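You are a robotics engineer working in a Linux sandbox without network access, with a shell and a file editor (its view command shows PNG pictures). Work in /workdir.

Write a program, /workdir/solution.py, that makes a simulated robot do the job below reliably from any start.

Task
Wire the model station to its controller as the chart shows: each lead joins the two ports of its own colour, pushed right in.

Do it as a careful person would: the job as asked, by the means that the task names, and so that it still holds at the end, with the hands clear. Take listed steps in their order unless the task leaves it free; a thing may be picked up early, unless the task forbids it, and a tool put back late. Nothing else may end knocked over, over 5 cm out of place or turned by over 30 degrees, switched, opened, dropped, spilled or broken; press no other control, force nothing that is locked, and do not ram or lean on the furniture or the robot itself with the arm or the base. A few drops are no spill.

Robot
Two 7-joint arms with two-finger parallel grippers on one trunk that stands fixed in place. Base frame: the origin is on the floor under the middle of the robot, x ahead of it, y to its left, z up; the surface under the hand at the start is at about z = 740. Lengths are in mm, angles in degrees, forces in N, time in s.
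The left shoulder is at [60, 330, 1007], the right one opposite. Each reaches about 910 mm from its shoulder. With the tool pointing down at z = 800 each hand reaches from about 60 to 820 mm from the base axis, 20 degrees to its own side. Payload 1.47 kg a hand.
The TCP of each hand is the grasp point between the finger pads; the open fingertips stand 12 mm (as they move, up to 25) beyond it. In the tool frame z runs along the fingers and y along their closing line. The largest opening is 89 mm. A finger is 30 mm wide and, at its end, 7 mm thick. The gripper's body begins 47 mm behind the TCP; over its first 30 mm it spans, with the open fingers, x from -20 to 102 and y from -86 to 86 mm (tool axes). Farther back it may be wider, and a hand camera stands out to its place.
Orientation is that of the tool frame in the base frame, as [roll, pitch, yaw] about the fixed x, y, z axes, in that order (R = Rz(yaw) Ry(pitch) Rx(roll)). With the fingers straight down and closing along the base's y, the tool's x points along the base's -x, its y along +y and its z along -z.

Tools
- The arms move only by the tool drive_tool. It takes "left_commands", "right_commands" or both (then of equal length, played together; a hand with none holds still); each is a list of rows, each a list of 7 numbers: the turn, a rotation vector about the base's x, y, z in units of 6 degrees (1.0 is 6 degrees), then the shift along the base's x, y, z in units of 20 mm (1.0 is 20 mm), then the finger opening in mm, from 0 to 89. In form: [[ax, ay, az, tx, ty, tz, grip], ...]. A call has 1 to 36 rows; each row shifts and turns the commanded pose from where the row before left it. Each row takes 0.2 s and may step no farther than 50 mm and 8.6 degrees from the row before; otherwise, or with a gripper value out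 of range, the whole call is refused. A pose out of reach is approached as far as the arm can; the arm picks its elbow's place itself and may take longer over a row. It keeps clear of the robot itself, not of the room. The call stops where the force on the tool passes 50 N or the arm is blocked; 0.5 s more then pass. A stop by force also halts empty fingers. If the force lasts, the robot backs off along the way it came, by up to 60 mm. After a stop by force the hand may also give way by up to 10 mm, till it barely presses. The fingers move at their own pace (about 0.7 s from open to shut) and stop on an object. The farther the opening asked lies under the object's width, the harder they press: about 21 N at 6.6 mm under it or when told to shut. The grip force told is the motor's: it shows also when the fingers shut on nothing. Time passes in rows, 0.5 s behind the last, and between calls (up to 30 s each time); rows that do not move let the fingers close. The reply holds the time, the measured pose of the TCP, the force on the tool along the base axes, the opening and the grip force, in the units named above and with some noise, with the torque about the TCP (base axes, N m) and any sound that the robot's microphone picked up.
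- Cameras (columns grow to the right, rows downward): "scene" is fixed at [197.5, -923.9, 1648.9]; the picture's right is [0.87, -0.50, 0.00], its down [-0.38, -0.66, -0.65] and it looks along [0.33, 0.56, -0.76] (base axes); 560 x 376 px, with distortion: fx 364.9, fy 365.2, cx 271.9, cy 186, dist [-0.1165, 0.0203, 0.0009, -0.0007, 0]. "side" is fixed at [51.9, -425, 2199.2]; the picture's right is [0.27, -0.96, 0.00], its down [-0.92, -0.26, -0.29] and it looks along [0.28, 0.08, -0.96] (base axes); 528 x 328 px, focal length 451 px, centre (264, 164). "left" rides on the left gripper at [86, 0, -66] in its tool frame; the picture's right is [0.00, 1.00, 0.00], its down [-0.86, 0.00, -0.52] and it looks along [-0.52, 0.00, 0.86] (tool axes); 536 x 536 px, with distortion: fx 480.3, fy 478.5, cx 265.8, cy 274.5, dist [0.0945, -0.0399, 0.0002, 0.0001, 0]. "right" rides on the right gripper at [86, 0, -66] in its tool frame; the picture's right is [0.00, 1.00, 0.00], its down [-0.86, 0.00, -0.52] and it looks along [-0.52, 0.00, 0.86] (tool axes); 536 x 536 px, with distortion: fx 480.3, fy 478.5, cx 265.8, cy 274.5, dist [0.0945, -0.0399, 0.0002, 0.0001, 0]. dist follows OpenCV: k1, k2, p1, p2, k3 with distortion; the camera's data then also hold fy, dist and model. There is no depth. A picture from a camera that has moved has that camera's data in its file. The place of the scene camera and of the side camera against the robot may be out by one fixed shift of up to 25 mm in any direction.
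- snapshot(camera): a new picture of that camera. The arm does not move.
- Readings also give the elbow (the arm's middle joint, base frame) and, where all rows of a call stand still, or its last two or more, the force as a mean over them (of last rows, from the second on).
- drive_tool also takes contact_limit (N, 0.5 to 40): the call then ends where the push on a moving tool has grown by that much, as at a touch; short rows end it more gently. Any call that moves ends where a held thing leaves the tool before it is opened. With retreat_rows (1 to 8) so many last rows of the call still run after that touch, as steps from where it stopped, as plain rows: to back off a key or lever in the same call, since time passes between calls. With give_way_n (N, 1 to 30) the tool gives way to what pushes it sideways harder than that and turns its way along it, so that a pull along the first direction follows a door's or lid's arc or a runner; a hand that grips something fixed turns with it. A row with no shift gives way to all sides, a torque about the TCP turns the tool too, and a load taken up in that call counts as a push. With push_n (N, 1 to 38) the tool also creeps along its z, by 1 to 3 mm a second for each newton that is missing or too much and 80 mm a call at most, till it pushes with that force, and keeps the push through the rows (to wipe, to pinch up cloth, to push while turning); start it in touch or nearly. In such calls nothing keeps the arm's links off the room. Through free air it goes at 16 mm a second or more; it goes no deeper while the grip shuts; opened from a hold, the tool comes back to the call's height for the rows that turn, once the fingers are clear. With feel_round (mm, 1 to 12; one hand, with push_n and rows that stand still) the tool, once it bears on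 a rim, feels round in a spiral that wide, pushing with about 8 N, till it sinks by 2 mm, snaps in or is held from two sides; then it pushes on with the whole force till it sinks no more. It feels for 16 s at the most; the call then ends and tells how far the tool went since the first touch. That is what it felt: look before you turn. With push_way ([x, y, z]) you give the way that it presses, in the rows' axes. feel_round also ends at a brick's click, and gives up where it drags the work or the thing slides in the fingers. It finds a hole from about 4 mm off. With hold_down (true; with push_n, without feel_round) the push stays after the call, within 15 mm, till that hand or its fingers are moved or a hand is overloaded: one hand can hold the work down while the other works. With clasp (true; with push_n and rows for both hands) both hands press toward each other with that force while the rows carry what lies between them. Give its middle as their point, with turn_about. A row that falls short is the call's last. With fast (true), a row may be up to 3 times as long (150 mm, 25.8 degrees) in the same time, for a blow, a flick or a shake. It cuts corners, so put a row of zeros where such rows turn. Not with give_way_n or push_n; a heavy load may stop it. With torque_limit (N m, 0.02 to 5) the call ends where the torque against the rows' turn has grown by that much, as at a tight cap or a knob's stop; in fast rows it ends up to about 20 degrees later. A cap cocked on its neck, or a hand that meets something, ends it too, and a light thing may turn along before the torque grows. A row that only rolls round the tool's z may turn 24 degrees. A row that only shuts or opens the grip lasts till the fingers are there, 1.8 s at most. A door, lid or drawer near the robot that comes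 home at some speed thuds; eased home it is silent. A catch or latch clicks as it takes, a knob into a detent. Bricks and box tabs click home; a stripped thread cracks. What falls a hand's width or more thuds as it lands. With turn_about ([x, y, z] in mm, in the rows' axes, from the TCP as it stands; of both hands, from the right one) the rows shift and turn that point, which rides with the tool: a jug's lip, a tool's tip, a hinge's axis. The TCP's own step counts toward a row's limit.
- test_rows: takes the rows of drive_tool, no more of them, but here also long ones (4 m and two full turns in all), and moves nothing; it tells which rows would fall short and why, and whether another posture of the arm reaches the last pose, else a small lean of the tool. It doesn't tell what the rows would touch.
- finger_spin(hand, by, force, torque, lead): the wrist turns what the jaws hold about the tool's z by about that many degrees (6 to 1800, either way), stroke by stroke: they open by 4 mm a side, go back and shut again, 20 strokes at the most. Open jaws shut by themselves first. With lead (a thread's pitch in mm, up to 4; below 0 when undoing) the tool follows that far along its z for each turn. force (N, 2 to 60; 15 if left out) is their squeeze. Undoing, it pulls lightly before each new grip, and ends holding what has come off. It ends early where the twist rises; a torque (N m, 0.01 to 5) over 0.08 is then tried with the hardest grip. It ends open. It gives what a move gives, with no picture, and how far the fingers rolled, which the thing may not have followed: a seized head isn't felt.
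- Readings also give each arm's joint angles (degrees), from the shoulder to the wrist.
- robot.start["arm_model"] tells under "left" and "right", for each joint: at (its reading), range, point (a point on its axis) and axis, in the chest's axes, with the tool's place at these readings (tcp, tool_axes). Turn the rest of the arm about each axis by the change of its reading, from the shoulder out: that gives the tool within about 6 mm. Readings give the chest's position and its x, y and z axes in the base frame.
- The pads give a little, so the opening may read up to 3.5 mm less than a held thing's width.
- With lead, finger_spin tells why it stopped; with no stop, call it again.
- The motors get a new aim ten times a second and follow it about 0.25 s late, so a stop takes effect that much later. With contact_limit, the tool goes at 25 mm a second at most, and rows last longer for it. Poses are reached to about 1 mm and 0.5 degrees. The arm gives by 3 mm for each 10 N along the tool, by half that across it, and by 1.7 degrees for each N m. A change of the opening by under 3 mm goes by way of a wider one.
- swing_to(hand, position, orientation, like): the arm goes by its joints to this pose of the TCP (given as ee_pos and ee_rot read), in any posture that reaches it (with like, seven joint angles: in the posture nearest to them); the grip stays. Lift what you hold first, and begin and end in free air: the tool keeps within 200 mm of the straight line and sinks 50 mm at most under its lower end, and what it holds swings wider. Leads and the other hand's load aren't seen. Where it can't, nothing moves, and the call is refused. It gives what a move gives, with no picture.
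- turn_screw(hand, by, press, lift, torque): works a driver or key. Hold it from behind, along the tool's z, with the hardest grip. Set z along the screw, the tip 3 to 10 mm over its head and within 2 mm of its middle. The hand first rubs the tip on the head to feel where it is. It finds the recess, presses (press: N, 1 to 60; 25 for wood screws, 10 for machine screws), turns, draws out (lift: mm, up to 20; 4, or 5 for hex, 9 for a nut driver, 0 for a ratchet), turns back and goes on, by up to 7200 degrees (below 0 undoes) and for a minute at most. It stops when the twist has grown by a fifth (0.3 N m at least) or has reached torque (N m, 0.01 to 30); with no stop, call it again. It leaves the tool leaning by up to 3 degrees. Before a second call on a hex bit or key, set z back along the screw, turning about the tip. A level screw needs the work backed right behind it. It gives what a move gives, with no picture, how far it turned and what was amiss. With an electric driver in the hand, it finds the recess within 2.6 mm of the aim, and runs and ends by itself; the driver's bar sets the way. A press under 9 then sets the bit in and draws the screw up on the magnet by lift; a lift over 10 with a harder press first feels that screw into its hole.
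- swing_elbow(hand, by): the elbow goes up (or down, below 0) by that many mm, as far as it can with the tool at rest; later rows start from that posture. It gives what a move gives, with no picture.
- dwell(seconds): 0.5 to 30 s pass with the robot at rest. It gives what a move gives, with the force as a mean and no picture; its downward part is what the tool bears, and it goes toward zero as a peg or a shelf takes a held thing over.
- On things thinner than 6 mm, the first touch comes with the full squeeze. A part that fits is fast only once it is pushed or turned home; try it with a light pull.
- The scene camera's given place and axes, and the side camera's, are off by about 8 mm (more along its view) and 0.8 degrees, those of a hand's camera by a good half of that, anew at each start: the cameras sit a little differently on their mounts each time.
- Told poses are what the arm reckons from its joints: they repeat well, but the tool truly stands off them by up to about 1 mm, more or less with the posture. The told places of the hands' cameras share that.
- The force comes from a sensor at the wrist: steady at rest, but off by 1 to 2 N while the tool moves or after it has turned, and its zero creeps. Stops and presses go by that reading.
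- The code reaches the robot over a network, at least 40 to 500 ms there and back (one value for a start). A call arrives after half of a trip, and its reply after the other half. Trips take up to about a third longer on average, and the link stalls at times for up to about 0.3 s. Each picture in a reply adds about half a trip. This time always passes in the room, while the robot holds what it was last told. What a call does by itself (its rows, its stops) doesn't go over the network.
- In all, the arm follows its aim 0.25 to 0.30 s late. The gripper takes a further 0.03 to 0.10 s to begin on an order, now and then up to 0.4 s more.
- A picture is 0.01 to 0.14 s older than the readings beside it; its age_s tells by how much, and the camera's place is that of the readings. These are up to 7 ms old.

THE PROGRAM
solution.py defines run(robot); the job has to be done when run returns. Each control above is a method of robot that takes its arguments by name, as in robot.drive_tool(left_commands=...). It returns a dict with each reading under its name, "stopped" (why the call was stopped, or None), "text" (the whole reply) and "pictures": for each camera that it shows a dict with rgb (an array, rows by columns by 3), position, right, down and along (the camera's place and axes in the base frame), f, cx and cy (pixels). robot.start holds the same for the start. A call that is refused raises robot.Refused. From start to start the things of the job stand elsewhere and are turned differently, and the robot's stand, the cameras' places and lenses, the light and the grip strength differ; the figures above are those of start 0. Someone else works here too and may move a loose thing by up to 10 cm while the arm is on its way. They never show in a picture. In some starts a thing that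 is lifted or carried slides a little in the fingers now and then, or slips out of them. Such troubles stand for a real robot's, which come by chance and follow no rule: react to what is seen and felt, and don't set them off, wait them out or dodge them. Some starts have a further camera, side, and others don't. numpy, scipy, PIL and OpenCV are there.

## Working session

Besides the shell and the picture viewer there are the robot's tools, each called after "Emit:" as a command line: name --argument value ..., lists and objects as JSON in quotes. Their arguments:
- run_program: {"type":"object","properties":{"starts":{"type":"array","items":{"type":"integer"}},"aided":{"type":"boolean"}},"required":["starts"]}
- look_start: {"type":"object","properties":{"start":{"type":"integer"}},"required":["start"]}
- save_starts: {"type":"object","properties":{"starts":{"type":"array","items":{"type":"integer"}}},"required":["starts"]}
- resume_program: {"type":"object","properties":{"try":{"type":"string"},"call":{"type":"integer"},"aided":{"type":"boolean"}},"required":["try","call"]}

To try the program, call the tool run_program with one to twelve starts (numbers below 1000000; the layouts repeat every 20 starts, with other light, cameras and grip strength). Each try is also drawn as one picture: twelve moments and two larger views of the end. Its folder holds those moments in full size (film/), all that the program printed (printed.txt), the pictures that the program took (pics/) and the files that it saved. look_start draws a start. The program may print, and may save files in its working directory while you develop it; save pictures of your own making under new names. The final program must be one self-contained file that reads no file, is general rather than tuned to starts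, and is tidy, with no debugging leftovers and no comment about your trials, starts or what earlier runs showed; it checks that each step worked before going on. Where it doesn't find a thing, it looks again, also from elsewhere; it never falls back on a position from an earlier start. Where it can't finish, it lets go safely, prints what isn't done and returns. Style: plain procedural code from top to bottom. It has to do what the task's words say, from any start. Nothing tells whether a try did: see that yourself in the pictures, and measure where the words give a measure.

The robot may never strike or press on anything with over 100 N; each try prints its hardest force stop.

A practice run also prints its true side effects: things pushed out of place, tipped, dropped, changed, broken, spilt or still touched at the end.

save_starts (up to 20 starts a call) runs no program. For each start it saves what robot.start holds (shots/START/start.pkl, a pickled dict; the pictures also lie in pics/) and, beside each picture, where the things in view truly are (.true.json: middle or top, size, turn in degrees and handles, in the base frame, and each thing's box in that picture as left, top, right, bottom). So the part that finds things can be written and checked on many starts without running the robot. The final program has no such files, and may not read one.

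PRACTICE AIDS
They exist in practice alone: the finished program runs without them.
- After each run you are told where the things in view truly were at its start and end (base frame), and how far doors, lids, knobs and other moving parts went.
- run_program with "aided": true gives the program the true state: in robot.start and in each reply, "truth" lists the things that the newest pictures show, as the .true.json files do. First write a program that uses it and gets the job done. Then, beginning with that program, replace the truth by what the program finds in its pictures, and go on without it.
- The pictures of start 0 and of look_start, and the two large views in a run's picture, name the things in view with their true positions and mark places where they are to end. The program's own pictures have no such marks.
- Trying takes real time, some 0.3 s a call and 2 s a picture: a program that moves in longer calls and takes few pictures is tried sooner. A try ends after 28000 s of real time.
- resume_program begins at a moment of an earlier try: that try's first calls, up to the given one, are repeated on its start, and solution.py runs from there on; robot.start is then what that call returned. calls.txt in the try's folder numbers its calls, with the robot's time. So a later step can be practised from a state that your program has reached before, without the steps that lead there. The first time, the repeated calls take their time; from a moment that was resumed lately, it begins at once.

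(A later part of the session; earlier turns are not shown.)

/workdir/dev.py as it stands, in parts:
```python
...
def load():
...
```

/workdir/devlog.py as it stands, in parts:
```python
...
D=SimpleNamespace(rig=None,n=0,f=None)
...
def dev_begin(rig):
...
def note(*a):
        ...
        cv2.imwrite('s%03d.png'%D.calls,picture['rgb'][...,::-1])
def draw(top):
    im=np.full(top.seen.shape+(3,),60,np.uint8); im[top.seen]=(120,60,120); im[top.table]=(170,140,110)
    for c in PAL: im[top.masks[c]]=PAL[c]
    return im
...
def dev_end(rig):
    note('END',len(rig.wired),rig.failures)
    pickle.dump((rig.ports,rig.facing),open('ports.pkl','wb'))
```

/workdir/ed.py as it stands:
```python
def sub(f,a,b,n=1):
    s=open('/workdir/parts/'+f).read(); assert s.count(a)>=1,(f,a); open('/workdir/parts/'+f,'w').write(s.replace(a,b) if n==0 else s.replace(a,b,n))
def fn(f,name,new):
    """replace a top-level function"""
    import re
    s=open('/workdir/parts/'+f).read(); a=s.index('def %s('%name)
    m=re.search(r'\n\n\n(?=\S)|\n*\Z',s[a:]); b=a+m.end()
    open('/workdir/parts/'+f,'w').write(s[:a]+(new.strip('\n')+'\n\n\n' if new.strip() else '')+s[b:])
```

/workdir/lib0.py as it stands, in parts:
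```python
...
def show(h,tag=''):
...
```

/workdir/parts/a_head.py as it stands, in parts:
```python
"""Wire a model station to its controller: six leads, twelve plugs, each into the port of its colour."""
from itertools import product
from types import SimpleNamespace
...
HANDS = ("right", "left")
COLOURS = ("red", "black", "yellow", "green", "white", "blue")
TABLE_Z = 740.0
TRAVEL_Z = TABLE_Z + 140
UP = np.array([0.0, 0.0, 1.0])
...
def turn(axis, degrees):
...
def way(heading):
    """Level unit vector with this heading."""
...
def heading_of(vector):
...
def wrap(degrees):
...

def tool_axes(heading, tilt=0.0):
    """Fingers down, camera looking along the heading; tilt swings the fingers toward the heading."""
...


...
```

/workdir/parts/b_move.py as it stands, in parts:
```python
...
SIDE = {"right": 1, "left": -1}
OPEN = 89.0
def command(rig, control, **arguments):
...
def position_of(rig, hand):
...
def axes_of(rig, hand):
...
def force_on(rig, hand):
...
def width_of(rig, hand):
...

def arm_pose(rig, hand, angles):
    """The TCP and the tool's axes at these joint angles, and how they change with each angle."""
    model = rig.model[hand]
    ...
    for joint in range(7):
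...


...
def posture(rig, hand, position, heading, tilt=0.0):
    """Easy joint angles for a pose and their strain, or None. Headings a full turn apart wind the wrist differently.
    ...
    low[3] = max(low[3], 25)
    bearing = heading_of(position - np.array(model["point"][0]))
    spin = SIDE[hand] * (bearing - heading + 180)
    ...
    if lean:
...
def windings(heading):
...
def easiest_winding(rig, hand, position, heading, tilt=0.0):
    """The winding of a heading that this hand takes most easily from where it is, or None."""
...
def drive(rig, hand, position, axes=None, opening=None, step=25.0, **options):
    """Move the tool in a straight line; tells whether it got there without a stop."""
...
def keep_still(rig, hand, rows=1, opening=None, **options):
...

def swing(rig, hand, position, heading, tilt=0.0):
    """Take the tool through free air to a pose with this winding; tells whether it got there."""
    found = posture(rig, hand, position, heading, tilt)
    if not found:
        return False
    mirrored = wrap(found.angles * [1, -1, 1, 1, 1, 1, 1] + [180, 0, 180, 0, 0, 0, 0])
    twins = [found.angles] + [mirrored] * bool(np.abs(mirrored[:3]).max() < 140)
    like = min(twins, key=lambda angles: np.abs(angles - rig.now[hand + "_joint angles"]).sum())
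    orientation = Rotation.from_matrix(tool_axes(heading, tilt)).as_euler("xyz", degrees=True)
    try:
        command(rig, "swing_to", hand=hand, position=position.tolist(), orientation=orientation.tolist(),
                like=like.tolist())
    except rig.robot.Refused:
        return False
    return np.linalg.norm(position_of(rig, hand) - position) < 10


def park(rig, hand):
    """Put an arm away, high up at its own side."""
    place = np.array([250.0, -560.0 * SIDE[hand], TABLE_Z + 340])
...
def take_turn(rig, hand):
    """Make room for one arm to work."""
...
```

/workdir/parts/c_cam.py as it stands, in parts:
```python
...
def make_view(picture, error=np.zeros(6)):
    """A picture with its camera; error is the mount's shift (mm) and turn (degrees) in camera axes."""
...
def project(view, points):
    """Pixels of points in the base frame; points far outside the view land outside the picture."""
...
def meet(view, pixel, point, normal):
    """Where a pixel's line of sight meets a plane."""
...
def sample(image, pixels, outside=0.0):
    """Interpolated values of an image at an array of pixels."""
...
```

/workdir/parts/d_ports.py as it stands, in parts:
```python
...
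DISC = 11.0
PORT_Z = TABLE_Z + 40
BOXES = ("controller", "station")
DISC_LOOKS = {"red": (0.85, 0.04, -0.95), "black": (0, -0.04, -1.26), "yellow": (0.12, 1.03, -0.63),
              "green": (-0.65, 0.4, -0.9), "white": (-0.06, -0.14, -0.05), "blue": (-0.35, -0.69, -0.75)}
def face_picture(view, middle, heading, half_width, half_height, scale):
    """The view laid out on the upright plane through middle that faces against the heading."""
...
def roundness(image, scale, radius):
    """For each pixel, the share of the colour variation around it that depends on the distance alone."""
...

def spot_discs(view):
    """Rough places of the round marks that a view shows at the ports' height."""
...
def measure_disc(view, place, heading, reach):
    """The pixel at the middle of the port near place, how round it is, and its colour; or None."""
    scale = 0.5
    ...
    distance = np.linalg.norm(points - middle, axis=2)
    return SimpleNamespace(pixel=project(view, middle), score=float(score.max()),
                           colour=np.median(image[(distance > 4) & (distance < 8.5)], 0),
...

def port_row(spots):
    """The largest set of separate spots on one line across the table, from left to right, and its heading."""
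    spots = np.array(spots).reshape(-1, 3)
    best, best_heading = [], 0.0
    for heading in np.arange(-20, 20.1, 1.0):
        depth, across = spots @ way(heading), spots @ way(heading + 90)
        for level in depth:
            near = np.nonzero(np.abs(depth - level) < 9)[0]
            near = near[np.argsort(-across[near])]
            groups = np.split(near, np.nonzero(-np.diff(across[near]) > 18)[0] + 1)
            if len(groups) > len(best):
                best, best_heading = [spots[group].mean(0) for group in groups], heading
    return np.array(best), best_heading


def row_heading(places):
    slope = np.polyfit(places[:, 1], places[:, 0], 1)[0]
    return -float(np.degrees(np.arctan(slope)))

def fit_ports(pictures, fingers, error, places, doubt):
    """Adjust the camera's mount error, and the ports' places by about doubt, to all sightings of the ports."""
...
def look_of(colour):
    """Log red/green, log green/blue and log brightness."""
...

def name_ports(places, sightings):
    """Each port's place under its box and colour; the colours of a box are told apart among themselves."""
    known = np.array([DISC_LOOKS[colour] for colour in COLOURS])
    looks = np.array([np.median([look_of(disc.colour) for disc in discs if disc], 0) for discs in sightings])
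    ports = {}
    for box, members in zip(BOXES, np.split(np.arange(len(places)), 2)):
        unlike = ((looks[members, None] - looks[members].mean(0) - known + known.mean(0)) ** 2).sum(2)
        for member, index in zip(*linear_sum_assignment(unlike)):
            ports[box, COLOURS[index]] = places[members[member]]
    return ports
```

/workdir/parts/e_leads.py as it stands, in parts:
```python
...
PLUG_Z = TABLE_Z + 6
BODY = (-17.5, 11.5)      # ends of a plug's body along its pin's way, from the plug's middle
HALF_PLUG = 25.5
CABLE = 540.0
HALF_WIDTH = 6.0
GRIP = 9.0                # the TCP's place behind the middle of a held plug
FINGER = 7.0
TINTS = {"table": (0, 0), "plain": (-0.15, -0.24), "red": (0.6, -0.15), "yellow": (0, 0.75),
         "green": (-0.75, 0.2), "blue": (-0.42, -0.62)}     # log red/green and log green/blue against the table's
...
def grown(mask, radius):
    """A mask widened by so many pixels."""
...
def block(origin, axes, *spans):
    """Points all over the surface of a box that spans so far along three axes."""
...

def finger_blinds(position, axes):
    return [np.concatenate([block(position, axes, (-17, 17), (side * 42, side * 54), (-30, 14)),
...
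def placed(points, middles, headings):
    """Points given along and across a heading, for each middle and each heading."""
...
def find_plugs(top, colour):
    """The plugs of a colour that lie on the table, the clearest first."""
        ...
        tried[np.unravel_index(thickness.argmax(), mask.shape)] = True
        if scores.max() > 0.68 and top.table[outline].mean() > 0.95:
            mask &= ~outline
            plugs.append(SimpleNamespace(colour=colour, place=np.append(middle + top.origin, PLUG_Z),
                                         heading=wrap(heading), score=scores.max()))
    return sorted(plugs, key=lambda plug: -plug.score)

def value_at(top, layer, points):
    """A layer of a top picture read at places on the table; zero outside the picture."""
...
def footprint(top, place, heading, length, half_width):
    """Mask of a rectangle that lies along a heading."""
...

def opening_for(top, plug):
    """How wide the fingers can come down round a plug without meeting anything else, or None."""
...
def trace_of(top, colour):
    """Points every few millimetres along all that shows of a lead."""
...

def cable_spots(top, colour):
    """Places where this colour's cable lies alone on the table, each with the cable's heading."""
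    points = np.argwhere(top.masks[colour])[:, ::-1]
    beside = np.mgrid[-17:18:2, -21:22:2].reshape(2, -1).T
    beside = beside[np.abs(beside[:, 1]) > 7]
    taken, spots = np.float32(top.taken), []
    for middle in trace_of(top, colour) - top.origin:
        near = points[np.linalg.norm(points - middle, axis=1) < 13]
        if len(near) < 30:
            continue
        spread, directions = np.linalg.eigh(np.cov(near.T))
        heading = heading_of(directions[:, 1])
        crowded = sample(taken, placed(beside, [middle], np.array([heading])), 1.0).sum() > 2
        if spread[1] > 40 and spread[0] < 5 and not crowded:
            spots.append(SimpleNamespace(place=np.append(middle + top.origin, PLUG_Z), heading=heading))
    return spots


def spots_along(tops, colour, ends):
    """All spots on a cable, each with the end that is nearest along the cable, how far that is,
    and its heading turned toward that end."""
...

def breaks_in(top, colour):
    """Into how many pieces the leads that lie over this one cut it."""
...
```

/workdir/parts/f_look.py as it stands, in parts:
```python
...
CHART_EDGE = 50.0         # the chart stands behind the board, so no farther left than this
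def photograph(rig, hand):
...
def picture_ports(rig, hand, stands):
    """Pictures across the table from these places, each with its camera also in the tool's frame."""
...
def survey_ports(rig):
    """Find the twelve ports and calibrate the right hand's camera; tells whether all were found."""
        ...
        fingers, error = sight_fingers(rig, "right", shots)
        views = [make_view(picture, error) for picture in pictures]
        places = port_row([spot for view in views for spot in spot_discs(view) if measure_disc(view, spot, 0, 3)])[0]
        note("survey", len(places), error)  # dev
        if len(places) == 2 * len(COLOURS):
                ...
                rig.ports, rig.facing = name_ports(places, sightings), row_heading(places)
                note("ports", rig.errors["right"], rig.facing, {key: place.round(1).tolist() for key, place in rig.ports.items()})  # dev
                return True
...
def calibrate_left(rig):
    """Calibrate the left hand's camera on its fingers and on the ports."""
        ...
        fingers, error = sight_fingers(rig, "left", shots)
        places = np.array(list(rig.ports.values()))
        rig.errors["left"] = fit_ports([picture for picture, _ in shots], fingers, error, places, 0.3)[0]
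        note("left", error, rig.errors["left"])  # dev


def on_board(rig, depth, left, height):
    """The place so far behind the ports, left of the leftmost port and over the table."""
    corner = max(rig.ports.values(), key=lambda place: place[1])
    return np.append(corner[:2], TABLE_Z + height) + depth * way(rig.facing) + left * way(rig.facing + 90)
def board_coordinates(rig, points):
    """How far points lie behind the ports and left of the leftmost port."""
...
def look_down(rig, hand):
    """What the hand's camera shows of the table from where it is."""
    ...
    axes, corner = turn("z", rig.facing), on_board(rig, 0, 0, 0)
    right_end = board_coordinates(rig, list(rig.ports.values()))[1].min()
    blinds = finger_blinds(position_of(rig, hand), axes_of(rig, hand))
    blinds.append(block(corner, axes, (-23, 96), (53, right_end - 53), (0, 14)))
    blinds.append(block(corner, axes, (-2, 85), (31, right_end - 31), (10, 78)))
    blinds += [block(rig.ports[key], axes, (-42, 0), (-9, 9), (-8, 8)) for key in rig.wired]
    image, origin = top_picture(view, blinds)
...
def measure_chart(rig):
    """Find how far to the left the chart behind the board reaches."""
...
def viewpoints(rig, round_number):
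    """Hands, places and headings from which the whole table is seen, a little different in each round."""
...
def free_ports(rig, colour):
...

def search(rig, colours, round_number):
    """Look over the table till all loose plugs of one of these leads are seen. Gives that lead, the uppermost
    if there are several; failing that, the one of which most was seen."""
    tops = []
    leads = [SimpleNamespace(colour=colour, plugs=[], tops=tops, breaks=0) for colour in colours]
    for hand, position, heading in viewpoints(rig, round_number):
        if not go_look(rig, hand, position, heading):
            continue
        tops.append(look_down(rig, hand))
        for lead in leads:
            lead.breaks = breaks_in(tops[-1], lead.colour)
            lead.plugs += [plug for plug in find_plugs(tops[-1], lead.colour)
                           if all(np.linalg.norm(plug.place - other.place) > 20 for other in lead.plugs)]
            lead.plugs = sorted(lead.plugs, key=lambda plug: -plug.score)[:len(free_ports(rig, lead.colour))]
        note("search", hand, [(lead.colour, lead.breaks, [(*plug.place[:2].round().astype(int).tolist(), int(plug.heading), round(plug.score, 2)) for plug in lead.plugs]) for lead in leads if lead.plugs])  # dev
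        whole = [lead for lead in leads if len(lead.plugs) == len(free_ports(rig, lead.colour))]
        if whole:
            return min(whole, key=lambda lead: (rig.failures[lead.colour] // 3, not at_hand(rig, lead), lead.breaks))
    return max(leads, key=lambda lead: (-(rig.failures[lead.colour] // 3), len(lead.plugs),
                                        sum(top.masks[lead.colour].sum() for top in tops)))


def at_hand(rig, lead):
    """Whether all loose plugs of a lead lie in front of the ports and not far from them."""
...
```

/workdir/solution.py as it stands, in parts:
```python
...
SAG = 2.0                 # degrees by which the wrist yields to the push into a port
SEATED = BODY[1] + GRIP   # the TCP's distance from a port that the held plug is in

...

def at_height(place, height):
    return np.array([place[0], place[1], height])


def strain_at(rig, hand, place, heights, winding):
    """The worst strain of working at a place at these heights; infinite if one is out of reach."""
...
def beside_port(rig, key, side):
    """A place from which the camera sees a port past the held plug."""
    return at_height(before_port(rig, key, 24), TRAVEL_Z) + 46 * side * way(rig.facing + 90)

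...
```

```bash
cd /workdir && cp -r parts parts_v2 && python3 - <<'E'
from ed import *
# ---------------- arms
fn('b_move.py','rise','''
def draw(rig, hand, position):
    """Move a hand that holds a cable, short leg by short leg, and stop as soon as the cable drags on something."""
    start, slack = position_of(rig, hand), force_on(rig, hand)
    for point in np.linspace(start, position, 2 + int(np.linalg.norm(position - start) / 60))[1:]:
        if not drive(rig, hand, point, step=5, contact_limit=4) or np.linalg.norm(force_on(rig, hand) - slack) > 4:
            return False
    return True


def rise(rig, hand, height):
    position = position_of(rig, hand)
    if position[2] < height - 15:
        drive(rig, hand, at_height(position, height))


def swing_like(rig, hand, position, axes, angles):
    orientation = Rotation.from_matrix(axes).as_euler("xyz", degrees=True)
    command(rig, "swing_to", hand=hand, position=position.tolist(), orientation=orientation.tolist(),
            like=angles.tolist())
    return np.linalg.norm(position_of(rig, hand) - position) < 10
''')
fn('b_move.py','swing','''
def swing(rig, hand, position, heading, tilt=0.0):
    """Take the tool through free air to a pose with this winding, in two halves if need be; tells whether it got there."""
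    found = posture(rig, hand, position, heading, tilt)
    if not found:
        return False
    mirrored = wrap(found.angles * [1, -1, 1, 1, 1, 1, 1] + [180, 0, 180, 0, 0, 0, 0])
    twins = [found.angles] + [mirrored] * bool(np.abs(mirrored[:3]).max() < 140)
    twins.sort(key=lambda angles: np.abs(angles - rig.now[hand + "_joint angles"]).sum())
    for angles, in_halves in product(twins, (False, True)):
        with suppress(rig.robot.Refused):
            if in_halves:
                halfway = (angles + rig.now[hand + "_joint angles"]) / 2
                middle, axes, _ = arm_pose(rig, hand, halfway)
                middle[2] = max(middle[2], position[2], position_of(rig, hand)[2])
                swing_like(rig, hand, middle, axes, halfway)
            return swing_like(rig, hand, position, tool_axes(heading, tilt), angles)
    return False
''')
sub('b_move.py','''def arm_pose(''','''def shoulder_of(rig, hand):
    return np.array(rig.model[hand]["point"][0])


def arm_pose(''')
sub('b_move.py','position - np.array(model["point"][0])','position - shoulder_of(rig, hand)')
sub('a_head.py','from itertools import product','from contextlib import suppress\nfrom itertools import product')
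sub('a_head.py','''def tool_axes(''','''def at_height(place, height):
    return np.array([place[0], place[1], height])


def tool_axes(''')

# ---------------- ports
fn('d_ports.py','spot_discs','''
def spot_discs(view, distances):
    """The ports that a view shows, looked for at about these distances ahead of the robot."""
    spots = []
    for x in distances:
        middle = np.array([x, view.place[1], PORT_Z])
        image, points = face_picture(view, middle, 0, 280, 45, 1.0)
        if np.isnan(image).all():
            continue
        score = roundness(image, 1.0, DISC + 3)
        for row, column in zip(*np.nonzero((score == ndimage.maximum_filter(score, 21)) & (score > 0.4))):
            spots.append((score[row, column], meet(view, project(view, points[row, column]), middle, UP)))
    kept = []
    for score, place in sorted(spots, key=lambda spot: -spot[0]):
        if all(np.linalg.norm(place - other) > 15 for other in kept):
            kept.append(place)
    return list(filter(None, [measure_disc(view, place, 0, 3) for place in kept]))
''')
sub('d_ports.py','"""The pixel at the middle of the port near place, how round it is, and its colour; or None."""','"""The port near place: its pixel and place, how round it is, and its colour alone and against the box; or None."""')
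s=open('parts/d_ports.py').read()
a=s.index('    return SimpleNamespace(pixel=project(view, middle)'); b=s.index('def port_row')
s=s[:a]+'''    colour = np.median(image[(distance > 4) & (distance < 8.5)], 0)
    face = np.nanmedian(image[(distance > DISC + 1.5) & (distance < DISC + 3)], 0)
    pixel = project(view, middle)
    return SimpleNamespace(pixel=pixel, place=meet(view, pixel, place, UP), score=float(score.max()),
                           look=look_of(colour), contrast=look_of(colour - face))


'''+s[b:]
open('parts/d_ports.py','w').write(s)
fn('d_ports.py','port_row','''
def port_row(spots):
    """The largest set of evenly spaced spots on one line across the table, from left to right."""
    spots = np.array(spots).reshape(-1, 3)
    row = []
    for heading in np.arange(-20, 20.1, 1.0):
        depth, across = spots @ way(heading), spots @ way(heading + 90)
        for level in depth:
            near = np.nonzero(np.abs(depth - level) < 9)[0]
            near = near[np.argsort(-across[near])]
            groups = np.split(near, np.nonzero(-np.diff(across[near]) > 18)[0] + 1)
            if len(groups) > len(row):
                row = [spots[group].mean(0) for group in groups]
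    if len(row) < 2:
        return np.array(row)
    gaps = cdist(row, row)
    return np.array(row)[np.abs(gaps - np.median(np.diag(gaps, 1))).min(1) < 8]
''')
fn('d_ports.py','name_ports','''
def name_ports(places, sightings):
    """Each port under its box and colour; the colours of a box are told apart among themselves."""
    known = np.array([DISC_LOOKS[colour] for colour in COLOURS])
    sightings = [list(filter(None, discs)) for discs in sightings]
    looks = np.array([np.median([disc.look for disc in discs], 0) for discs in sightings])
    ports = {}
    for box, members in zip(BOXES, np.split(np.arange(len(places)), 2)):
        unlike = cdist(looks[members] - looks[members].mean(0), known - known.mean(0), "sqeuclidean")
        for member, index in zip(members, linear_sum_assignment(unlike)[1]):
            ports[box, COLOURS[index]] = SimpleNamespace(
                place=places[member], score=max(disc.score for disc in sightings[member]),
                contrast=np.median([disc.contrast for disc in sightings[member]], 0))
    return ports


def resembles(disc, port):
    return np.linalg.norm(disc.contrast - port.contrast) < 0.55


def match_ports(ports, discs):
    """The ports' places, moved as a whole if the discs show that the board has moved."""
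    places = np.array([port.place for port in ports])
    alike = np.array([[resembles(disc, port) for port in ports] for disc in discs])
    shown = np.array([disc.place for disc in discs])

    def misfit(moved):
        return (np.where(alike, cdist(shown, moved), np.inf).min(1).clip(max=8) ** 2).sum()

    options = [(places - places[port]) @ turn("z", angle).T + shown[disc]
               for angle in sorted(np.arange(-30, 30.1, 0.5), key=abs) for disc, port in np.argwhere(alike)]
    best = min([places] + options, key=misfit)
    return best if misfit(best) < 0.5 * misfit(places) - 20 else places
''')

# ---------------- leads
fn('e_leads.py','finger_blinds','''
def finger_blinds(position, axes, opening):
    """Points round each finger."""
    pad, tip = opening / 2 - 2.5, np.interp(opening, [30, OPEN], [27, 14])
    return [np.vstack([block(position, axes, (-17, 17), (side * pad, side * (pad + 12)), (-30, tip)),
                       block(position, axes, (-17, 17), (side * pad, side * (pad + 38)), (-40, tip - 20))])
            for side in (-1, 1)]
''')
sub('e_leads.py','scores.max() > 0.68','scores.max() > 0.78')
sub('e_leads.py','''            plugs.append(SimpleNamespace(colour=colour, place=np.append(middle + top.origin, PLUG_Z),
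                                         heading=wrap(heading), score=scores.max()))
''','''            place = np.append(middle + top.origin, PLUG_Z)
            opening, state = surroundings(top, colour, place, heading)
            plugs.append(SimpleNamespace(colour=colour, place=place, heading=wrap(heading), score=scores.max(),
                                         opening=opening, state=state))
''')
fn('e_leads.py','opening_for','''
def surroundings(top, colour, place, heading):
    """How wide the fingers best come down round a plug, and whether it lies free, among cables, or blocked."""
    foreign = np.any([top.masks[other] for other in COLOURS if other != colour], 0)
    others = (foreign | top.masks[colour]) & ~footprint(top, place, heading, (-60, 40), HALF_WIDTH + 3)
    in_way = {opening: others & footprint(top, place, heading, (-GRIP - 16, -GRIP + 16), opening / 2 + FINGER + 1)
              for opening in (30, 24, 20)}
    thick = grown(~grown(~others, 4.5), 5.5)
    opening = min(in_way, key=lambda width: (in_way[width] * (1 + 9 * thick)).sum() // 12)
    covered = (foreign & footprint(top, place, heading, (BODY[0], BODY[1] - 3), 3)).sum() > 10
    if covered or (in_way[opening] & thick).sum() > 12:
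        return opening, BLOCKED
    return opening, AMONG_CABLES if in_way[opening].sum() >= 12 else FREE
''')
sub('e_leads.py','TINTS = {','FREE, AMONG_CABLES, BLOCKED = range(3)\nTINTS = {')
fn('e_leads.py','cable_spots','''
def cable_spots(top, colour):
    """Places where this colour's cable lies alone, each with its heading and the opening that there is room for."""
    points = np.argwhere(top.masks[colour])[:, ::-1]
    beside = np.mgrid[-17:18:2, -21:22:2].reshape(2, -1).T
    beside = beside[np.abs(beside[:, 1]) > 7]
    taken, spots = np.float32(top.taken), []
    for middle in trace_of(top, colour) - top.origin:
        near = points[np.linalg.norm(points - middle, axis=1) < 13]
        if len(near) < 30:
            continue
        spread, directions = np.linalg.eigh(np.cov(near.T))
        heading = heading_of(directions[:, 1])
        crowd = sample(taken, placed(beside, [middle], np.array([heading])), 1.0).ravel()
        openings = [opening for opening in (24, 14) if crowd[np.abs(beside[:, 1]) < opening / 2 + 10].sum() <= 2]
        if spread[1] > 40 and spread[0] < 5 and openings:
            spots.append(SimpleNamespace(place=np.append(middle + top.origin, PLUG_Z), heading=heading,
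                                         opening=openings[0]))
    return spots
''')
sub('e_leads.py','''def breaks_in(''','''def room_at(tops, places):
    """How far places on the table are from anything that lies on it, and from its edge."""
    return np.max([value_at(top, cv2.distanceTransform(np.uint8(~top.taken), cv2.DIST_L2, 5), places)
                   for top in tops], 0)


def breaks_in(''')

# ---------------- looking
fn('f_look.py','go_look','''
def go_look(rig, hand, position, heading, tilt=0.0, winding=None, opening=OPEN):
    """Bring an empty hand to a pose from which to look; tells whether it got there."""
    if winding is None:
        winding = easiest_winding(rig, hand, position, heading, tilt)
    if winding is None:
        return False
    take_turn(rig, hand)
    if abs(width_of(rig, hand) - opening) > 2:
        keep_still(rig, hand, opening=opening)
    return swing(rig, hand, position, winding, tilt)
''')
sub('f_look.py','''        views = [make_view(picture, error) for picture in pictures]
        places = port_row([spot for view in views for spot in spot_discs(view) if measure_disc(view, spot, 0, 3)])[0]
''','''        distances = x + np.array([100, 145, 190])
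        places = port_row([disc.place for picture in pictures for disc in spot_discs(make_view(picture, error), distances)])
''')
sub('f_look.py','{key: place.round(1).tolist() for key, place in rig.ports.items()}','{key: port.place.round(1).tolist() for key, port in rig.ports.items()}')
sub('f_look.py','''        places = np.array(list(rig.ports.values()))
        rig.errors["left"] = fit_ports([picture for picture, _ in shots], fingers, error, places, 0.3)[0]
''','''        rig.errors["left"] = fit_ports([picture for picture, _ in shots], fingers, error, port_places(rig), 0.3)[0]
''')
sub('f_look.py','''def on_board(''','''def review_ports(rig):
    """Look along the ports again. Follow the board if it has moved, and reopen each port that shows empty."""
    shots = picture_ports(rig, "right", [on_board(rig, -125, left, 0)[:2] for left in (0, -180, -370, -550)])
    distances = port_places(rig)[:, 0].mean() + np.arange(-90, 91, 45)
    discs = [disc for picture, _ in shots for disc in spot_discs(make_view(picture, rig.errors["right"]), distances)]
    if not discs:
        return
    places = match_ports(list(rig.ports.values()), discs)
    moved = not np.allclose(places, port_places(rig))
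    note("review", moved, np.abs(places - port_places(rig)).max(), len(discs))  # dev
    for (key, port), place in zip(rig.ports.items(), places):
        port.place = place
        scores = [disc.score for disc in discs if resembles(disc, port) and np.linalg.norm(disc.place - place) < 8]
        note("   ", key, key in rig.wired, np.round(100 * np.array(scores) / port.score)) if scores else None  # dev
        if scores and min(scores) > 0.9 * port.score:
            rig.wired.discard(key)
    if moved:
        rig.facing, rig.chart_edge = row_heading(places), CHART_EDGE
        measure_chart(rig)


def port_places(rig):
    return np.array([port.place for port in rig.ports.values()])


def on_board(''')
sub('f_look.py','corner = max(rig.ports.values(), key=lambda place: place[1])','corner = port_places(rig)[0]')
sub('f_look.py','board_coordinates(rig, list(rig.ports.values()))[1].min()','board_coordinates(rig, port_places(rig))[1].min()')
sub('f_look.py','finger_blinds(position_of(rig, hand), axes_of(rig, hand))','finger_blinds(position_of(rig, hand), axes_of(rig, hand), width_of(rig, hand))')
sub('f_look.py','block(rig.ports[key], axes','block(rig.ports[key].place, axes')
fn('f_look.py','search','''
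def search(rig, colours, round_number):
    """Look over the table till all loose plugs of one of these leads are seen. Gives that lead, the uppermost
    if there are several; failing that, the one of which most was seen."""
    tops = []
    leads = [SimpleNamespace(colour=colour, plugs=[], tops=tops, breaks=0) for colour in colours]
    for hand, position, heading in viewpoints(rig, round_number):
        if not go_look(rig, hand, position, heading):
            continue
        tops.append(look_down(rig, hand))
        for lead in leads:
            lead.breaks = max(lead.breaks, breaks_in(tops[-1], lead.colour))
            lead.plugs += [plug for plug in find_plugs(tops[-1], lead.colour)
                           if all(np.linalg.norm(plug.place - other.place) > 12 for other in lead.plugs)]
            lead.plugs = sorted(lead.plugs, key=lambda plug: -plug.score)[:len(free_ports(rig, lead.colour))]
        note("search", hand, [(lead.colour, lead.breaks, [(*plug.place[:2].round().astype(int).tolist(), int(plug.heading), round(plug.score, 2), plug.state) for plug in lead.plugs]) for lead in leads if lead.plugs])  # dev
        whole = [lead for lead in leads if len(lead.plugs) == len(free_ports(rig, lead.colour))]
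        if whole:
            return min(whole, key=lambda lead: (not at_hand(rig, lead),
                                                any(plug.state == BLOCKED for plug in lead.plugs), lead.breaks))
    return max(leads, key=lambda lead: (len(lead.plugs), sum(top.masks[lead.colour].sum() for top in tops)))
''')
E
cat > parts/g_act.py <<'E'
# ---------------------------------------------------------------- plugs

FINGERTIP = 25.0          # nearly shut fingers reach so far beyond the TCP
GRIP_Z = TABLE_Z + FINGERTIP + 1.5
OVER_CABLES = 3.2         # so much higher, the fingertips pass over cables that lie on the table
SAG = 2.0                 # degrees by which the wrist yields to the push into a port
SEATED = BODY[1] + GRIP   # the TCP's distance from a port that the held plug is in


def has_room(rig, position, axes, opening=24):
    """Whether the hand can be here without meeting the board, the plugs and boxes on it, or the chart."""
    finger, knuckle = opening / 2 + 13, opening / 2 + 46
    points = np.vstack([block(position, axes, *spans) for spans in (
        ((-17, 17), (-finger, finger), (-47, FINGERTIP)), ((-22, 22), (-knuckle, knuckle), (-110, -47)),
        ((0, 105), (-48, 48), (-100, -47)), ((-50, 50), (-50, 50), (-300, -100)))])
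    depth, left = board_coordinates(rig, points)
    obstacles = ((-24, 96, 53, 16), (-50, 0, 12, 52), (-3, 86, 33, 105), (105, np.inf, rig.chart_edge + 5, np.inf))
    return not any(((depth > front) & (depth < back) & (left < end) & (points[:, 2] < TABLE_Z + top)).any()
                   for front, back, end, top in obstacles)


def strain_along(rig, hand, path, winding, tilt=0.0):
    """The arm's worst strain at these positions; infinite if one is out of reach."""
    worst = 0.0
    for position in path:
        found = posture(rig, hand, position, winding, tilt)
        if not found:
            return np.inf
        worst = max(worst, found.strain)
    return worst


def over_plug(plug, height):
    return at_height(plug.place - GRIP * way(plug.heading), height)


def before_port(rig, key, distance):
    """The TCP's place with the held plug in line with a port, so far short of being in."""
    return rig.ports[key].place - (SEATED + distance) * way(rig.facing) + (GRIP_Z - PLUG_Z) * UP


def beside_port(rig, key, side):
    """A place from which the camera sees a port past the held plug."""
    return at_height(before_port(rig, key, 24), TRAVEL_Z) + 46 * side * way(rig.facing + 90)


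def plan_carry(rig, plug, key):
    """The hand and the windings with which a plug is best picked up and put in, or None."""
    low, high, axes = over_plug(plug, GRIP_Z), over_plug(plug, TRAVEL_Z), tool_axes(plug.heading)
    if not (has_room(rig, low, axes) and has_room(rig, high, axes, OPEN)):
        return None
    entry, plans = before_port(rig, key, -5), []
    for hand in HANDS:
        picks = [(strain_along(rig, hand, [low, high], start), start) for start in windings(plug.heading)]
        path = [entry, at_height(entry, TRAVEL_Z - 25), beside_port(rig, key, -SIDE[hand])]
        for end in windings(rig.facing):
            strain = strain_along(rig, hand, path, end)
            plans += [(strain + pick + 1.5 * abs(end - start), hand, start, end) for pick, start in picks]
    cost, hand, start, end = min(plans)
    return SimpleNamespace(hand=hand, start=start, end=end) if np.isfinite(cost) else None


def let_go(rig, hand):
    keep_still(rig, hand, opening=24)
    rise(rig, hand, TRAVEL_Z)


def holds_plug(rig, hand):
    return -2.0 < width_of(rig, hand) - 2 * HALF_WIDTH < 1.5


def sight_plug(rig, plug, key):
    """Stand over a plug and look at it closely. Gives the plug as it lies now and a plan for it, or None."""
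    for _ in range(3):
        plan = plan_carry(rig, plug, key)
        note("plan", key, plug.place.round(1), plug.heading, plan)  # dev
        if not plan or not go_look(rig, plan.hand, over_plug(plug, TRAVEL_Z), plug.heading, winding=plan.start):
            break
        seen = find_plugs(look_down(rig, plan.hand), plug.colour)
        note("close", [(other.place[:2].round(1).tolist(), other.heading, round(other.score, 2), other.state, other.opening) for other in seen])  # dev
        if not seen:
            break
        expected, plug = plug, min(seen, key=lambda other: np.linalg.norm(other.place - plug.place))
        if np.linalg.norm(plug.place - expected.place) < 25 and abs(wrap(plug.heading - expected.heading)) < 10:
            plan.start += wrap(plug.heading - plan.start)
            return plug, plan
    return plug, None


def pick_plug(rig, hand, plug):
    """Take a plug off the table. Gives how much nearer to the fingertips than usual it is held, or None."""
    axes, place = tool_axes(plug.heading), over_plug(plug, GRIP_Z + (plug.state != FREE) * OVER_CABLES)
    if drive(rig, hand, place + (22 if plug.state == FREE else 50) * UP, axes, plug.opening):
        drive(rig, hand, place, axes, step=5, contact_limit=5)
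    off = position_of(rig, hand) - place
    note("down", off, plug.opening, plug.state)  # dev
    if np.linalg.norm(off[:2]) < 3 and -3 < off[2] < 1.5:
        keep_still(rig, hand, opening=0)
        note("shut", width_of(rig, hand), force_on(rig, hand))  # dev
        if holds_plug(rig, hand):
            if plug.state == FREE:
                rise(rig, hand, TRAVEL_Z)
            elif not draw(rig, hand, over_plug(plug, TRAVEL_Z)):
                lay_down(rig, hand)
            if holds_plug(rig, hand):
                return place[2] - GRIP_Z
    let_go(rig, hand)
    return None


def carry_plug(rig, hand, start, target, end):
    """Carry the held plug along the front of the boxes; tells whether it arrived in the hand."""
    here = position_of(rig, hand)
    if np.linalg.norm(target - here) > 200:
        midway = (here + target) / 2
        midway -= max(0, board_coordinates(rig, midway)[0] + 130) * way(rig.facing)
        swing(rig, hand, midway, (start + end) / 2)
    return holds_plug(rig, hand) and swing(rig, hand, target, end) and holds_plug(rig, hand)


def sight_port(rig, hand, key):
    """How far a port lies from where it is thought to be, by a picture from here; None if it does not show."""
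    port = rig.ports[key]
    disc = measure_disc(make_view(photograph(rig, hand), rig.errors[hand]), port.place, rig.facing, 10)
    return disc.place - port.place if disc and resembles(disc, port) else None


def push_in(rig, hand, ready):
    """From just before a port, push the held plug in till it snaps and try it with a light pull; tells whether it is fast."""
    forward, axes = way(rig.facing), tool_axes(rig.facing, SAG)
    drive(rig, hand, ready + 25 * UP, axes)
    drive(rig, hand, ready, axes, step=5, contact_limit=8)
    note("ready", position_of(rig, hand) - ready, width_of(rig, hand))  # dev
    if np.linalg.norm(position_of(rig, hand) - ready) > 3:
        return False
    for force, spiral, near_enough in ((16, 5, -1), (20, 1, 2)):
        if not holds_plug(rig, hand):
            return False
        reply = keep_still(rig, hand, rows=3, push_n=force, push_way=forward.tolist(), feel_round=spiral)
        pushed = position_of(rig, hand)
        short = RUN_UP - (pushed - ready) @ forward
        note("feel", force, "short %.1f" % short, pushed - ready, rig.now[hand + "_ee_rot"][1], "snap" in reply["text"], reply["text"].split("first touch:")[-1][:20].split("\n")[0], (reply["stopped"] or "")[30:70])  # dev
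        if short > 7:
            return False
        if "snap" in reply["text"] or short < near_enough:
            drive(rig, hand, pushed - 3 * forward, step=1.5)
            gave = (pushed - position_of(rig, hand)) @ forward
            note("pull", "gave %.1f" % gave, force_on(rig, hand), width_of(rig, hand))  # dev
            drive(rig, hand, position_of(rig, hand) + 3 * forward, step=2)
            if gave < 1.0 and holds_plug(rig, hand):
                return True
    return False


def lay_down(rig, hand):
    """Lower whatever the hand still holds to the table, and let go."""
    if width_of(rig, hand) > 1 and position_of(rig, hand)[2] > GRIP_Z + 8:
        drive(rig, hand, at_height(position_of(rig, hand), GRIP_Z + 4), step=5, contact_limit=4)
    let_go(rig, hand)


def put_back(rig, plug, plan):
    """Draw a plug that did not go in away from the boxes and lay it where it lay before."""
    hand = plan.hand
    clear = position_of(rig, hand) - 30 * way(rig.facing)
    if holds_plug(rig, hand) and drive(rig, hand, clear, step=5, contact_limit=13):
        rise(rig, hand, TRAVEL_Z)
        carry_plug(rig, hand, plan.end, over_plug(plug, TRAVEL_Z), plan.start)
        lay_down(rig, hand)
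    else:
        let_go(rig, hand)


def wire_plug(rig, plug, plan, key):
    """Take a plug from the table to its port; tells whether it sits there."""
    hand = plan.hand
    raised = pick_plug(rig, hand, plug)
    if raised is None:
        return False
    offset, start = None, plan.start
    for side in (-SIDE[hand], SIDE[hand]):
        if offset is None and carry_plug(rig, hand, start, beside_port(rig, key, side), plan.end):
            offset, start = sight_port(rig, hand, key), plan.end
            note("port offset", offset)  # dev
    dev_drop(rig, hand, key, keep_still)  # dev
    if offset is not None and push_in(rig, hand, before_port(rig, key, RUN_UP) + offset + raised * UP):
        let_go(rig, hand)
        rig.wired.add(key)
    else:
        put_back(rig, plug, plan)
    if offset is None or np.linalg.norm(offset) > 6:
        review_ports(rig)
    return key in rig.wired


# ---------------------------------------------------------------- cables

def holds_cable(rig, hand):
    return 1.0 < width_of(rig, hand) < 5.5


def touching(place, axes):
    """The TCP's place when the lowest part of the fingertips touches the table here."""
    return at_height(place, TABLE_Z) - axes @ [-13 * np.sign(axes[2, 0].round(2)), 0, FINGERTIP]


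def approach(place, axes):
    """Where the hand first stands and looks, and where it then touches the table, to take a cable."""
    return [touching(place, axes) - distance * axes[:, 2] for distance in (115, 0)]


def cable_grips(rig, spots, distance):
    """The ways to take a cable about so far from its end, the best first. The hand leans where it has to stretch."""
    options = sorted(product(spots, (0, 20)), key=lambda option: (
        abs(option[0].distance - distance) + 3 * (24 - option[0].opening) + option[1]))
    for spot, lean in options:
        if any(np.linalg.norm(spot.place - rig.ports[key].place) < 80 for key in rig.wired):
            continue
        for heading, hand in product((spot.heading, spot.heading + 180), ("left", "right")):
            tilt = lean * np.sign((spot.place - shoulder_of(rig, hand)) @ way(heading))
            path = approach(spot.place, tool_axes(heading, tilt))
            if has_room(rig, path[1], tool_axes(heading, tilt)):
                for winding in windings(heading):
                    if strain_along(rig, hand, path, winding, tilt) < 40:
                        yield SimpleNamespace(spot=spot, hand=hand, winding=winding, tilt=tilt)


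def pick_cable(rig, colour, grip):
    """Take a cable off the table at or near a spot; tells whether the hand has it."""
    hand, place = grip.hand, grip.spot.place
    stand = approach(place, tool_axes(grip.winding, grip.tilt))[0]
    aside = stand + 50 * UP + 50 * way(rig.facing + 135)
    aside = aside if posture(rig, hand, aside, grip.winding, grip.tilt) else stand
    if not (go_look(rig, hand, aside, grip.winding, grip.tilt, grip.winding, 24) and drive(rig, hand, stand)):
        return False
    spots = [spot for spot in cable_spots(look_down(rig, hand), colour)
             if np.linalg.norm(spot.place - place) < 25 and abs(wrap(2 * (spot.heading - grip.winding))) < 50]
    if not spots:
        return False
    spot = min(spots, key=lambda spot: np.linalg.norm(spot.place - place) - spot.opening)
    axes = tool_axes(grip.winding + wrap(2 * (spot.heading - grip.winding)) / 2, grip.tilt)
    bottom = touching(spot.place, axes)
    if drive(rig, hand, bottom + (16 if board_coordinates(rig, bottom)[1] > 30 else 50) * UP, axes, spot.opening):
        drive(rig, hand, bottom - 4.5 * UP, axes, step=3, contact_limit=4)
    note("touch", position_of(rig, hand) - bottom, spot)  # dev
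    if position_of(rig, hand)[2] < bottom[2] + 2.5:
        drive(rig, hand, position_of(rig, hand) + 0.7 * UP)
        keep_still(rig, hand, opening=0)
        note("cable", width_of(rig, hand))  # dev
        if holds_cable(rig, hand):
            return True
    let_go(rig, hand)
    return False


def take_cable(rig, lead, spots, distance, plan_for):
    """Take a lead by its cable at a spot for which there is a plan. Gives the grip and the plan, or None twice."""
    tried = []
    for grip in cable_grips(rig, spots, distance):
        plan = all(np.linalg.norm(grip.spot.place - place) > 35 for place in tried) and plan_for(rig, lead, grip)
        if plan:
            note("take", lead.colour, grip, plan)  # dev
            if pick_cable(rig, lead.colour, grip):
                return grip, plan
            tried.append(grip.spot.place)
            if len(tried) == 5:
                break
    return None, None


def loose_ends(lead):
    return [plug.place - HALF_PLUG * way(plug.heading) for plug in lead.plugs]


def plan_fetch(rig, lead, grip):
    """A way to lift a lead clear of the others and to lay it out in front of the board's left end, or None."""
    hand, place = grip.hand, grip.spot.place
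    outward = at_height(place - shoulder_of(rig, hand), 0)
    inward = place - outward * (1 - min(1, 520 / np.linalg.norm(outward)))
    tops = [at_height(inward, TABLE_Z + height) for height in (450, 380, 300)]
    tops = [top for top in tops if strain_along(rig, hand, [top], grip.winding, grip.tilt) < 40]
    ends = loose_ends(lead) or [place + 200 * way(rig.facing)]
    turned = grip.winding + wrap(rig.facing + 90 - heading_of(np.mean(ends, 0) - place))
    headings = sorted(rig.facing + np.array([0, 180, 360]), key=lambda heading: abs(heading - turned))
    depths = sorted((-165, -215, -115), key=lambda depth: -room_at(
        lead.tops, [on_board(rig, depth, left, 0) for left in (60, 100, 140)]).min().clip(max=50))
    for heading, depth, left in product(headings[:2], depths, (150, 190, 230)):
        path = [on_board(rig, depth, left + shift, height)
                for shift, height in ((120, 450), (40, 300), (-80, 300), (-300, 35))]
        if tops and strain_along(rig, hand, path, heading) < 40:
            return SimpleNamespace(top=tops[0], heading=heading, path=path)
    return None


def fetch_lead(rig, lead):
    """Lift a loose lead by its middle and lay it down with its plugs side by side."""
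    spots = spots_along(lead.tops, lead.colour, loose_ends(lead) or [on_board(rig, 400, 250, 0)])
    grip, plan = take_cable(rig, lead, spots, CABLE / 2 - 15 * (rig.tries[lead.colour] // 3), plan_fetch)
    if not grip:
        return
    hand = grip.hand
    going = draw(rig, hand, position_of(rig, hand) + 30 * UP) and draw(rig, hand, plan.top)
    going = going and holds_cable(rig, hand) and swing(rig, hand, plan.path[0], plan.heading)
    for point in plan.path[1:]:
        going = going and holds_cable(rig, hand) and drive(rig, hand, point, step=15)
    note("laid", going, width_of(rig, hand))  # dev
    if not going and holds_cable(rig, hand):
        draw(rig, hand, approach(grip.spot.place, axes_of(rig, hand))[0])
    lay_down(rig, hand)


def plan_shift(rig, lead, grip):
    """Where to draw a cable so that its loose plug comes to lie in the open and the cable stays slack, or None."""
    spot = grip.spot
    anchors = [rig.ports[key].place - 50 * way(rig.facing) for key in rig.wired if key[1] == lead.colour]
    reach = spot.distance + HALF_PLUG
    plug = lead.plugs[0].place if lead.plugs else spot.place + reach * way(spot.heading)
    targets = np.array([on_board(rig, depth, left, 6) for depth in range(-290, -100, 30) for left in range(-480, 200, 40)])
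    trailing = np.linalg.norm(plug - targets, axis=1, keepdims=True) + 1e-6
    landings = targets + (plug - spot.place if reach < 110 else (plug - targets) * np.minimum(1, reach / trailing))
    travel = np.linalg.norm(targets - spot.place, axis=1)
    merit = room_at(lead.tops, landings).clip(max=45) - 0.04 * travel
    sound = ((travel > 60) & (room_at(lead.tops, targets) > 5) & (board_coordinates(rig, landings)[0] < -85)
             & (cdist(targets, anchors).min(1) < CABLE - spot.distance - 70))
    for target in targets[sound][np.argsort(-merit[sound])][:12]:
        end = touching(target, tool_axes(grip.winding, grip.tilt)) + 10 * UP
        if strain_along(rig, grip.hand, [end], grip.winding, grip.tilt) < 40:
            return SimpleNamespace(end=end)
    return None


def shift_plug(rig, lead):
    """Draw the loose plug of a half-wired lead into the open by its cable."""
    anchors = [rig.ports[key].place - 40 * way(rig.facing) for key in rig.wired if key[1] == lead.colour]
    spots = spots_along(lead.tops, lead.colour, anchors + loose_ends(lead))
    for spot in spots:
        if spot.end == 0:
            spot.distance, spot.heading = max(CABLE - spot.distance, 45), spot.heading + 180
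    grip, plan = take_cable(rig, lead, spots, 45 + 15 * (rig.tries[lead.colour] // 3), plan_shift)
    if grip:
        here = position_of(rig, grip.hand)
        going = draw(rig, grip.hand, here + 50 * UP) and draw(rig, grip.hand, plan.end + 20 * UP)
        note("shifted", going, width_of(rig, grip.hand))  # dev
        lay_down(rig, grip.hand)


E
cat > parts/h_run.py <<'E'
# ---------------------------------------------------------------- the job

def work_on(rig, lead):
    """Plug in what can be taken of a lead; if nothing can, or twice nothing came of it, lay the lead out better."""
    colour, keys = lead.colour, free_ports(rig, lead.colour)
    rig.tries[colour] += 1
    if rig.misses[colour] >= 2 or not (at_hand(rig, lead) if len(keys) == 2 else lead.plugs):
        rig.misses[colour] = 0
        return fetch_lead(rig, lead) if len(keys) == 2 else shift_plug(rig, lead)
    leftward = sum(way(plug.heading + 90) for plug in lead.plugs)
    for key, expected in zip(keys, sorted(lead.plugs, key=lambda plug: (plug.state, plug.place @ leftward))):
        plug, plan = sight_plug(rig, expected, key)
        if not plan or (plug.state == BLOCKED and rig.tries[colour] < 6) or not wire_plug(rig, plug, plan, key):
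            rig.misses[colour] += key == keys[0]
            return
        rig.tries[colour] = rig.misses[colour] = 0


def wire_all(rig):
    """Work on the leads till all are in or none is worth another try. A lead once begun comes first."""
    for _ in range(60):
        ranks = {colour: (rig.tries[colour] // 5, len(free_ports(rig, colour)))
                 for colour in COLOURS if free_ports(rig, colour) and rig.tries[colour] < 15}
        if not ranks:
            return
        first = [colour for colour in ranks if ranks[colour] == min(ranks.values())]
        lead = search(rig, first, max(rig.tries[colour] for colour in first))
        note("=== round", lead.colour, rig.tries[lead.colour], rig.misses[lead.colour])  # dev
        work_on(rig, lead)


def run(robot):
    rig = SimpleNamespace(
        robot=robot, now=dict(robot.start), model=robot.start["arm_model"],
        opening=dict.fromkeys(HANDS, OPEN), errors={hand: np.zeros(6) for hand in HANDS},
        ports={}, facing=0.0, chart_edge=CHART_EDGE, wired=set(),
        tries=dict.fromkeys(COLOURS, 0), misses=dict.fromkeys(COLOURS, 0))
    dev_begin(rig)  # dev
    try:
        if survey_ports(rig):
            calibrate_left(rig)
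            measure_chart(rig)
            wire_all(rig)
            review_ports(rig)
            wire_all(rig)
    except robot.Refused as refusal:
        print(f"The robot refused a move: {refusal}")
        for hand in HANDS:
            let_go(rig, hand)
    dev_end(rig)  # dev
    for hand in HANDS:
        park(rig, hand)
    missing = [f"{colour} at the {box}" for box, colour in product(BOXES, COLOURS) if (box, colour) not in rig.wired]
    print("Not plugged in: " + ", ".join(missing) if missing else "All six leads are plugged in.")
E
python3 - <<'E'
from ed import *
sub('g_act.py','SEATED = BODY','RUN_UP = 24.0             # a push into a port begins so far out\nSEATED = BODY')
sub('g_act.py','before_port(rig, key, 24)','before_port(rig, key, RUN_UP)')
s=open('devlog.py').read()
s=s.replace("note('END',len(rig.wired),rig.failures)","note('END',len(rig.wired),rig.tries)").replace("pickle.dump((rig.ports,rig.facing)","pickle.dump(({k:p.place for k,p in rig.ports.items()},rig.facing)")
s=s.replace("def draw(top)","def paint(top)").replace("draw(top)","paint(top)")
s+='''
D.drops=set()
def dev_drop(rig,hand,key,keep_still):
    """practice only: open the fingers once in front of chosen ports"""
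    if key in D.drops:
        D.drops.discard(key); note('DROP',key); keep_still(rig,hand,opening=24); keep_still(rig,hand,opening=0)
'''
open('devlog.py','w').write(s)
E
cat > t_g.py <<'E'
from dev import *
import sys,devlog,re,time
m=load()
m.note=lambda *a:print('   ',*a)
def look(run,n):
    rig,hand,pic=state(run,n); rig.chart_edge=getattr(rig,'chart_edge',-60)
    if not hasattr(rig,'tries'):
        rig.ports={k:m.SimpleNamespace(place=p) for k,p in sorted(rig.ports.items(),key=lambda kv:-kv[1][1])}
        rig.tries=dict.fromkeys(m.COLOURS,0)
    return rig,m.look_down(rig,hand)
if __name__=='__main__':
  for d in sorted(glob.glob('runs/007*')):
    out=[]
    for l in open(d+'/log.txt'):
        if ' plan ' in l: key=eval(re.search(r"\('.*?'\)",l).group(0))
        if ' close ' in l:
            n=int(l.split('|')[0])
            if d.endswith('start1') and n>290: break
            rig,top=look(d,n); P=m.position_of(rig,state(d,n)[1])
            ps=m.find_plugs(top,key[1])
            if ps:
                p=min(ps,key=lambda p:np.linalg.norm(p.place-P)); out.append('%d:%s%.2f/%d/%d'%(n,key[1][:3],p.score,p.state,p.opening) if p.state or p.score<.85 else '.')
            else: out.append('%d:none'%n)
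    print(d[9:],*out)
E
OPENBLAS_NUM_THREADS=1 python3 t_g.py
```

```text
start1 . . . . 102:blu0.87/1/20 . . 164:blu0.88/1/20 179:blu0.88/1/20 197:blu0.88/1/30 . 216:none 220:blu0.91/1/20 233:blu0.91/1/20 250:blu0.90/1/20 265:blu0.91/1/20 274:blu0.91/1/20
start10 . . . . . . . . . . .
start18 . . . . . . . . . . . . .
start3 . . . . . . . . . . . . .
start5 . . . . . . . . . .
start6 . . . . . . . . . . . . .
start8 . . . . . . . 155:bla0.83/1/20 173:bla0.78/1/30 191:bla0.90/1/24 208:none 212:none 216:none 220:none 224:none 228:none . . . .
start9 . . . . . . . . . . . .
```

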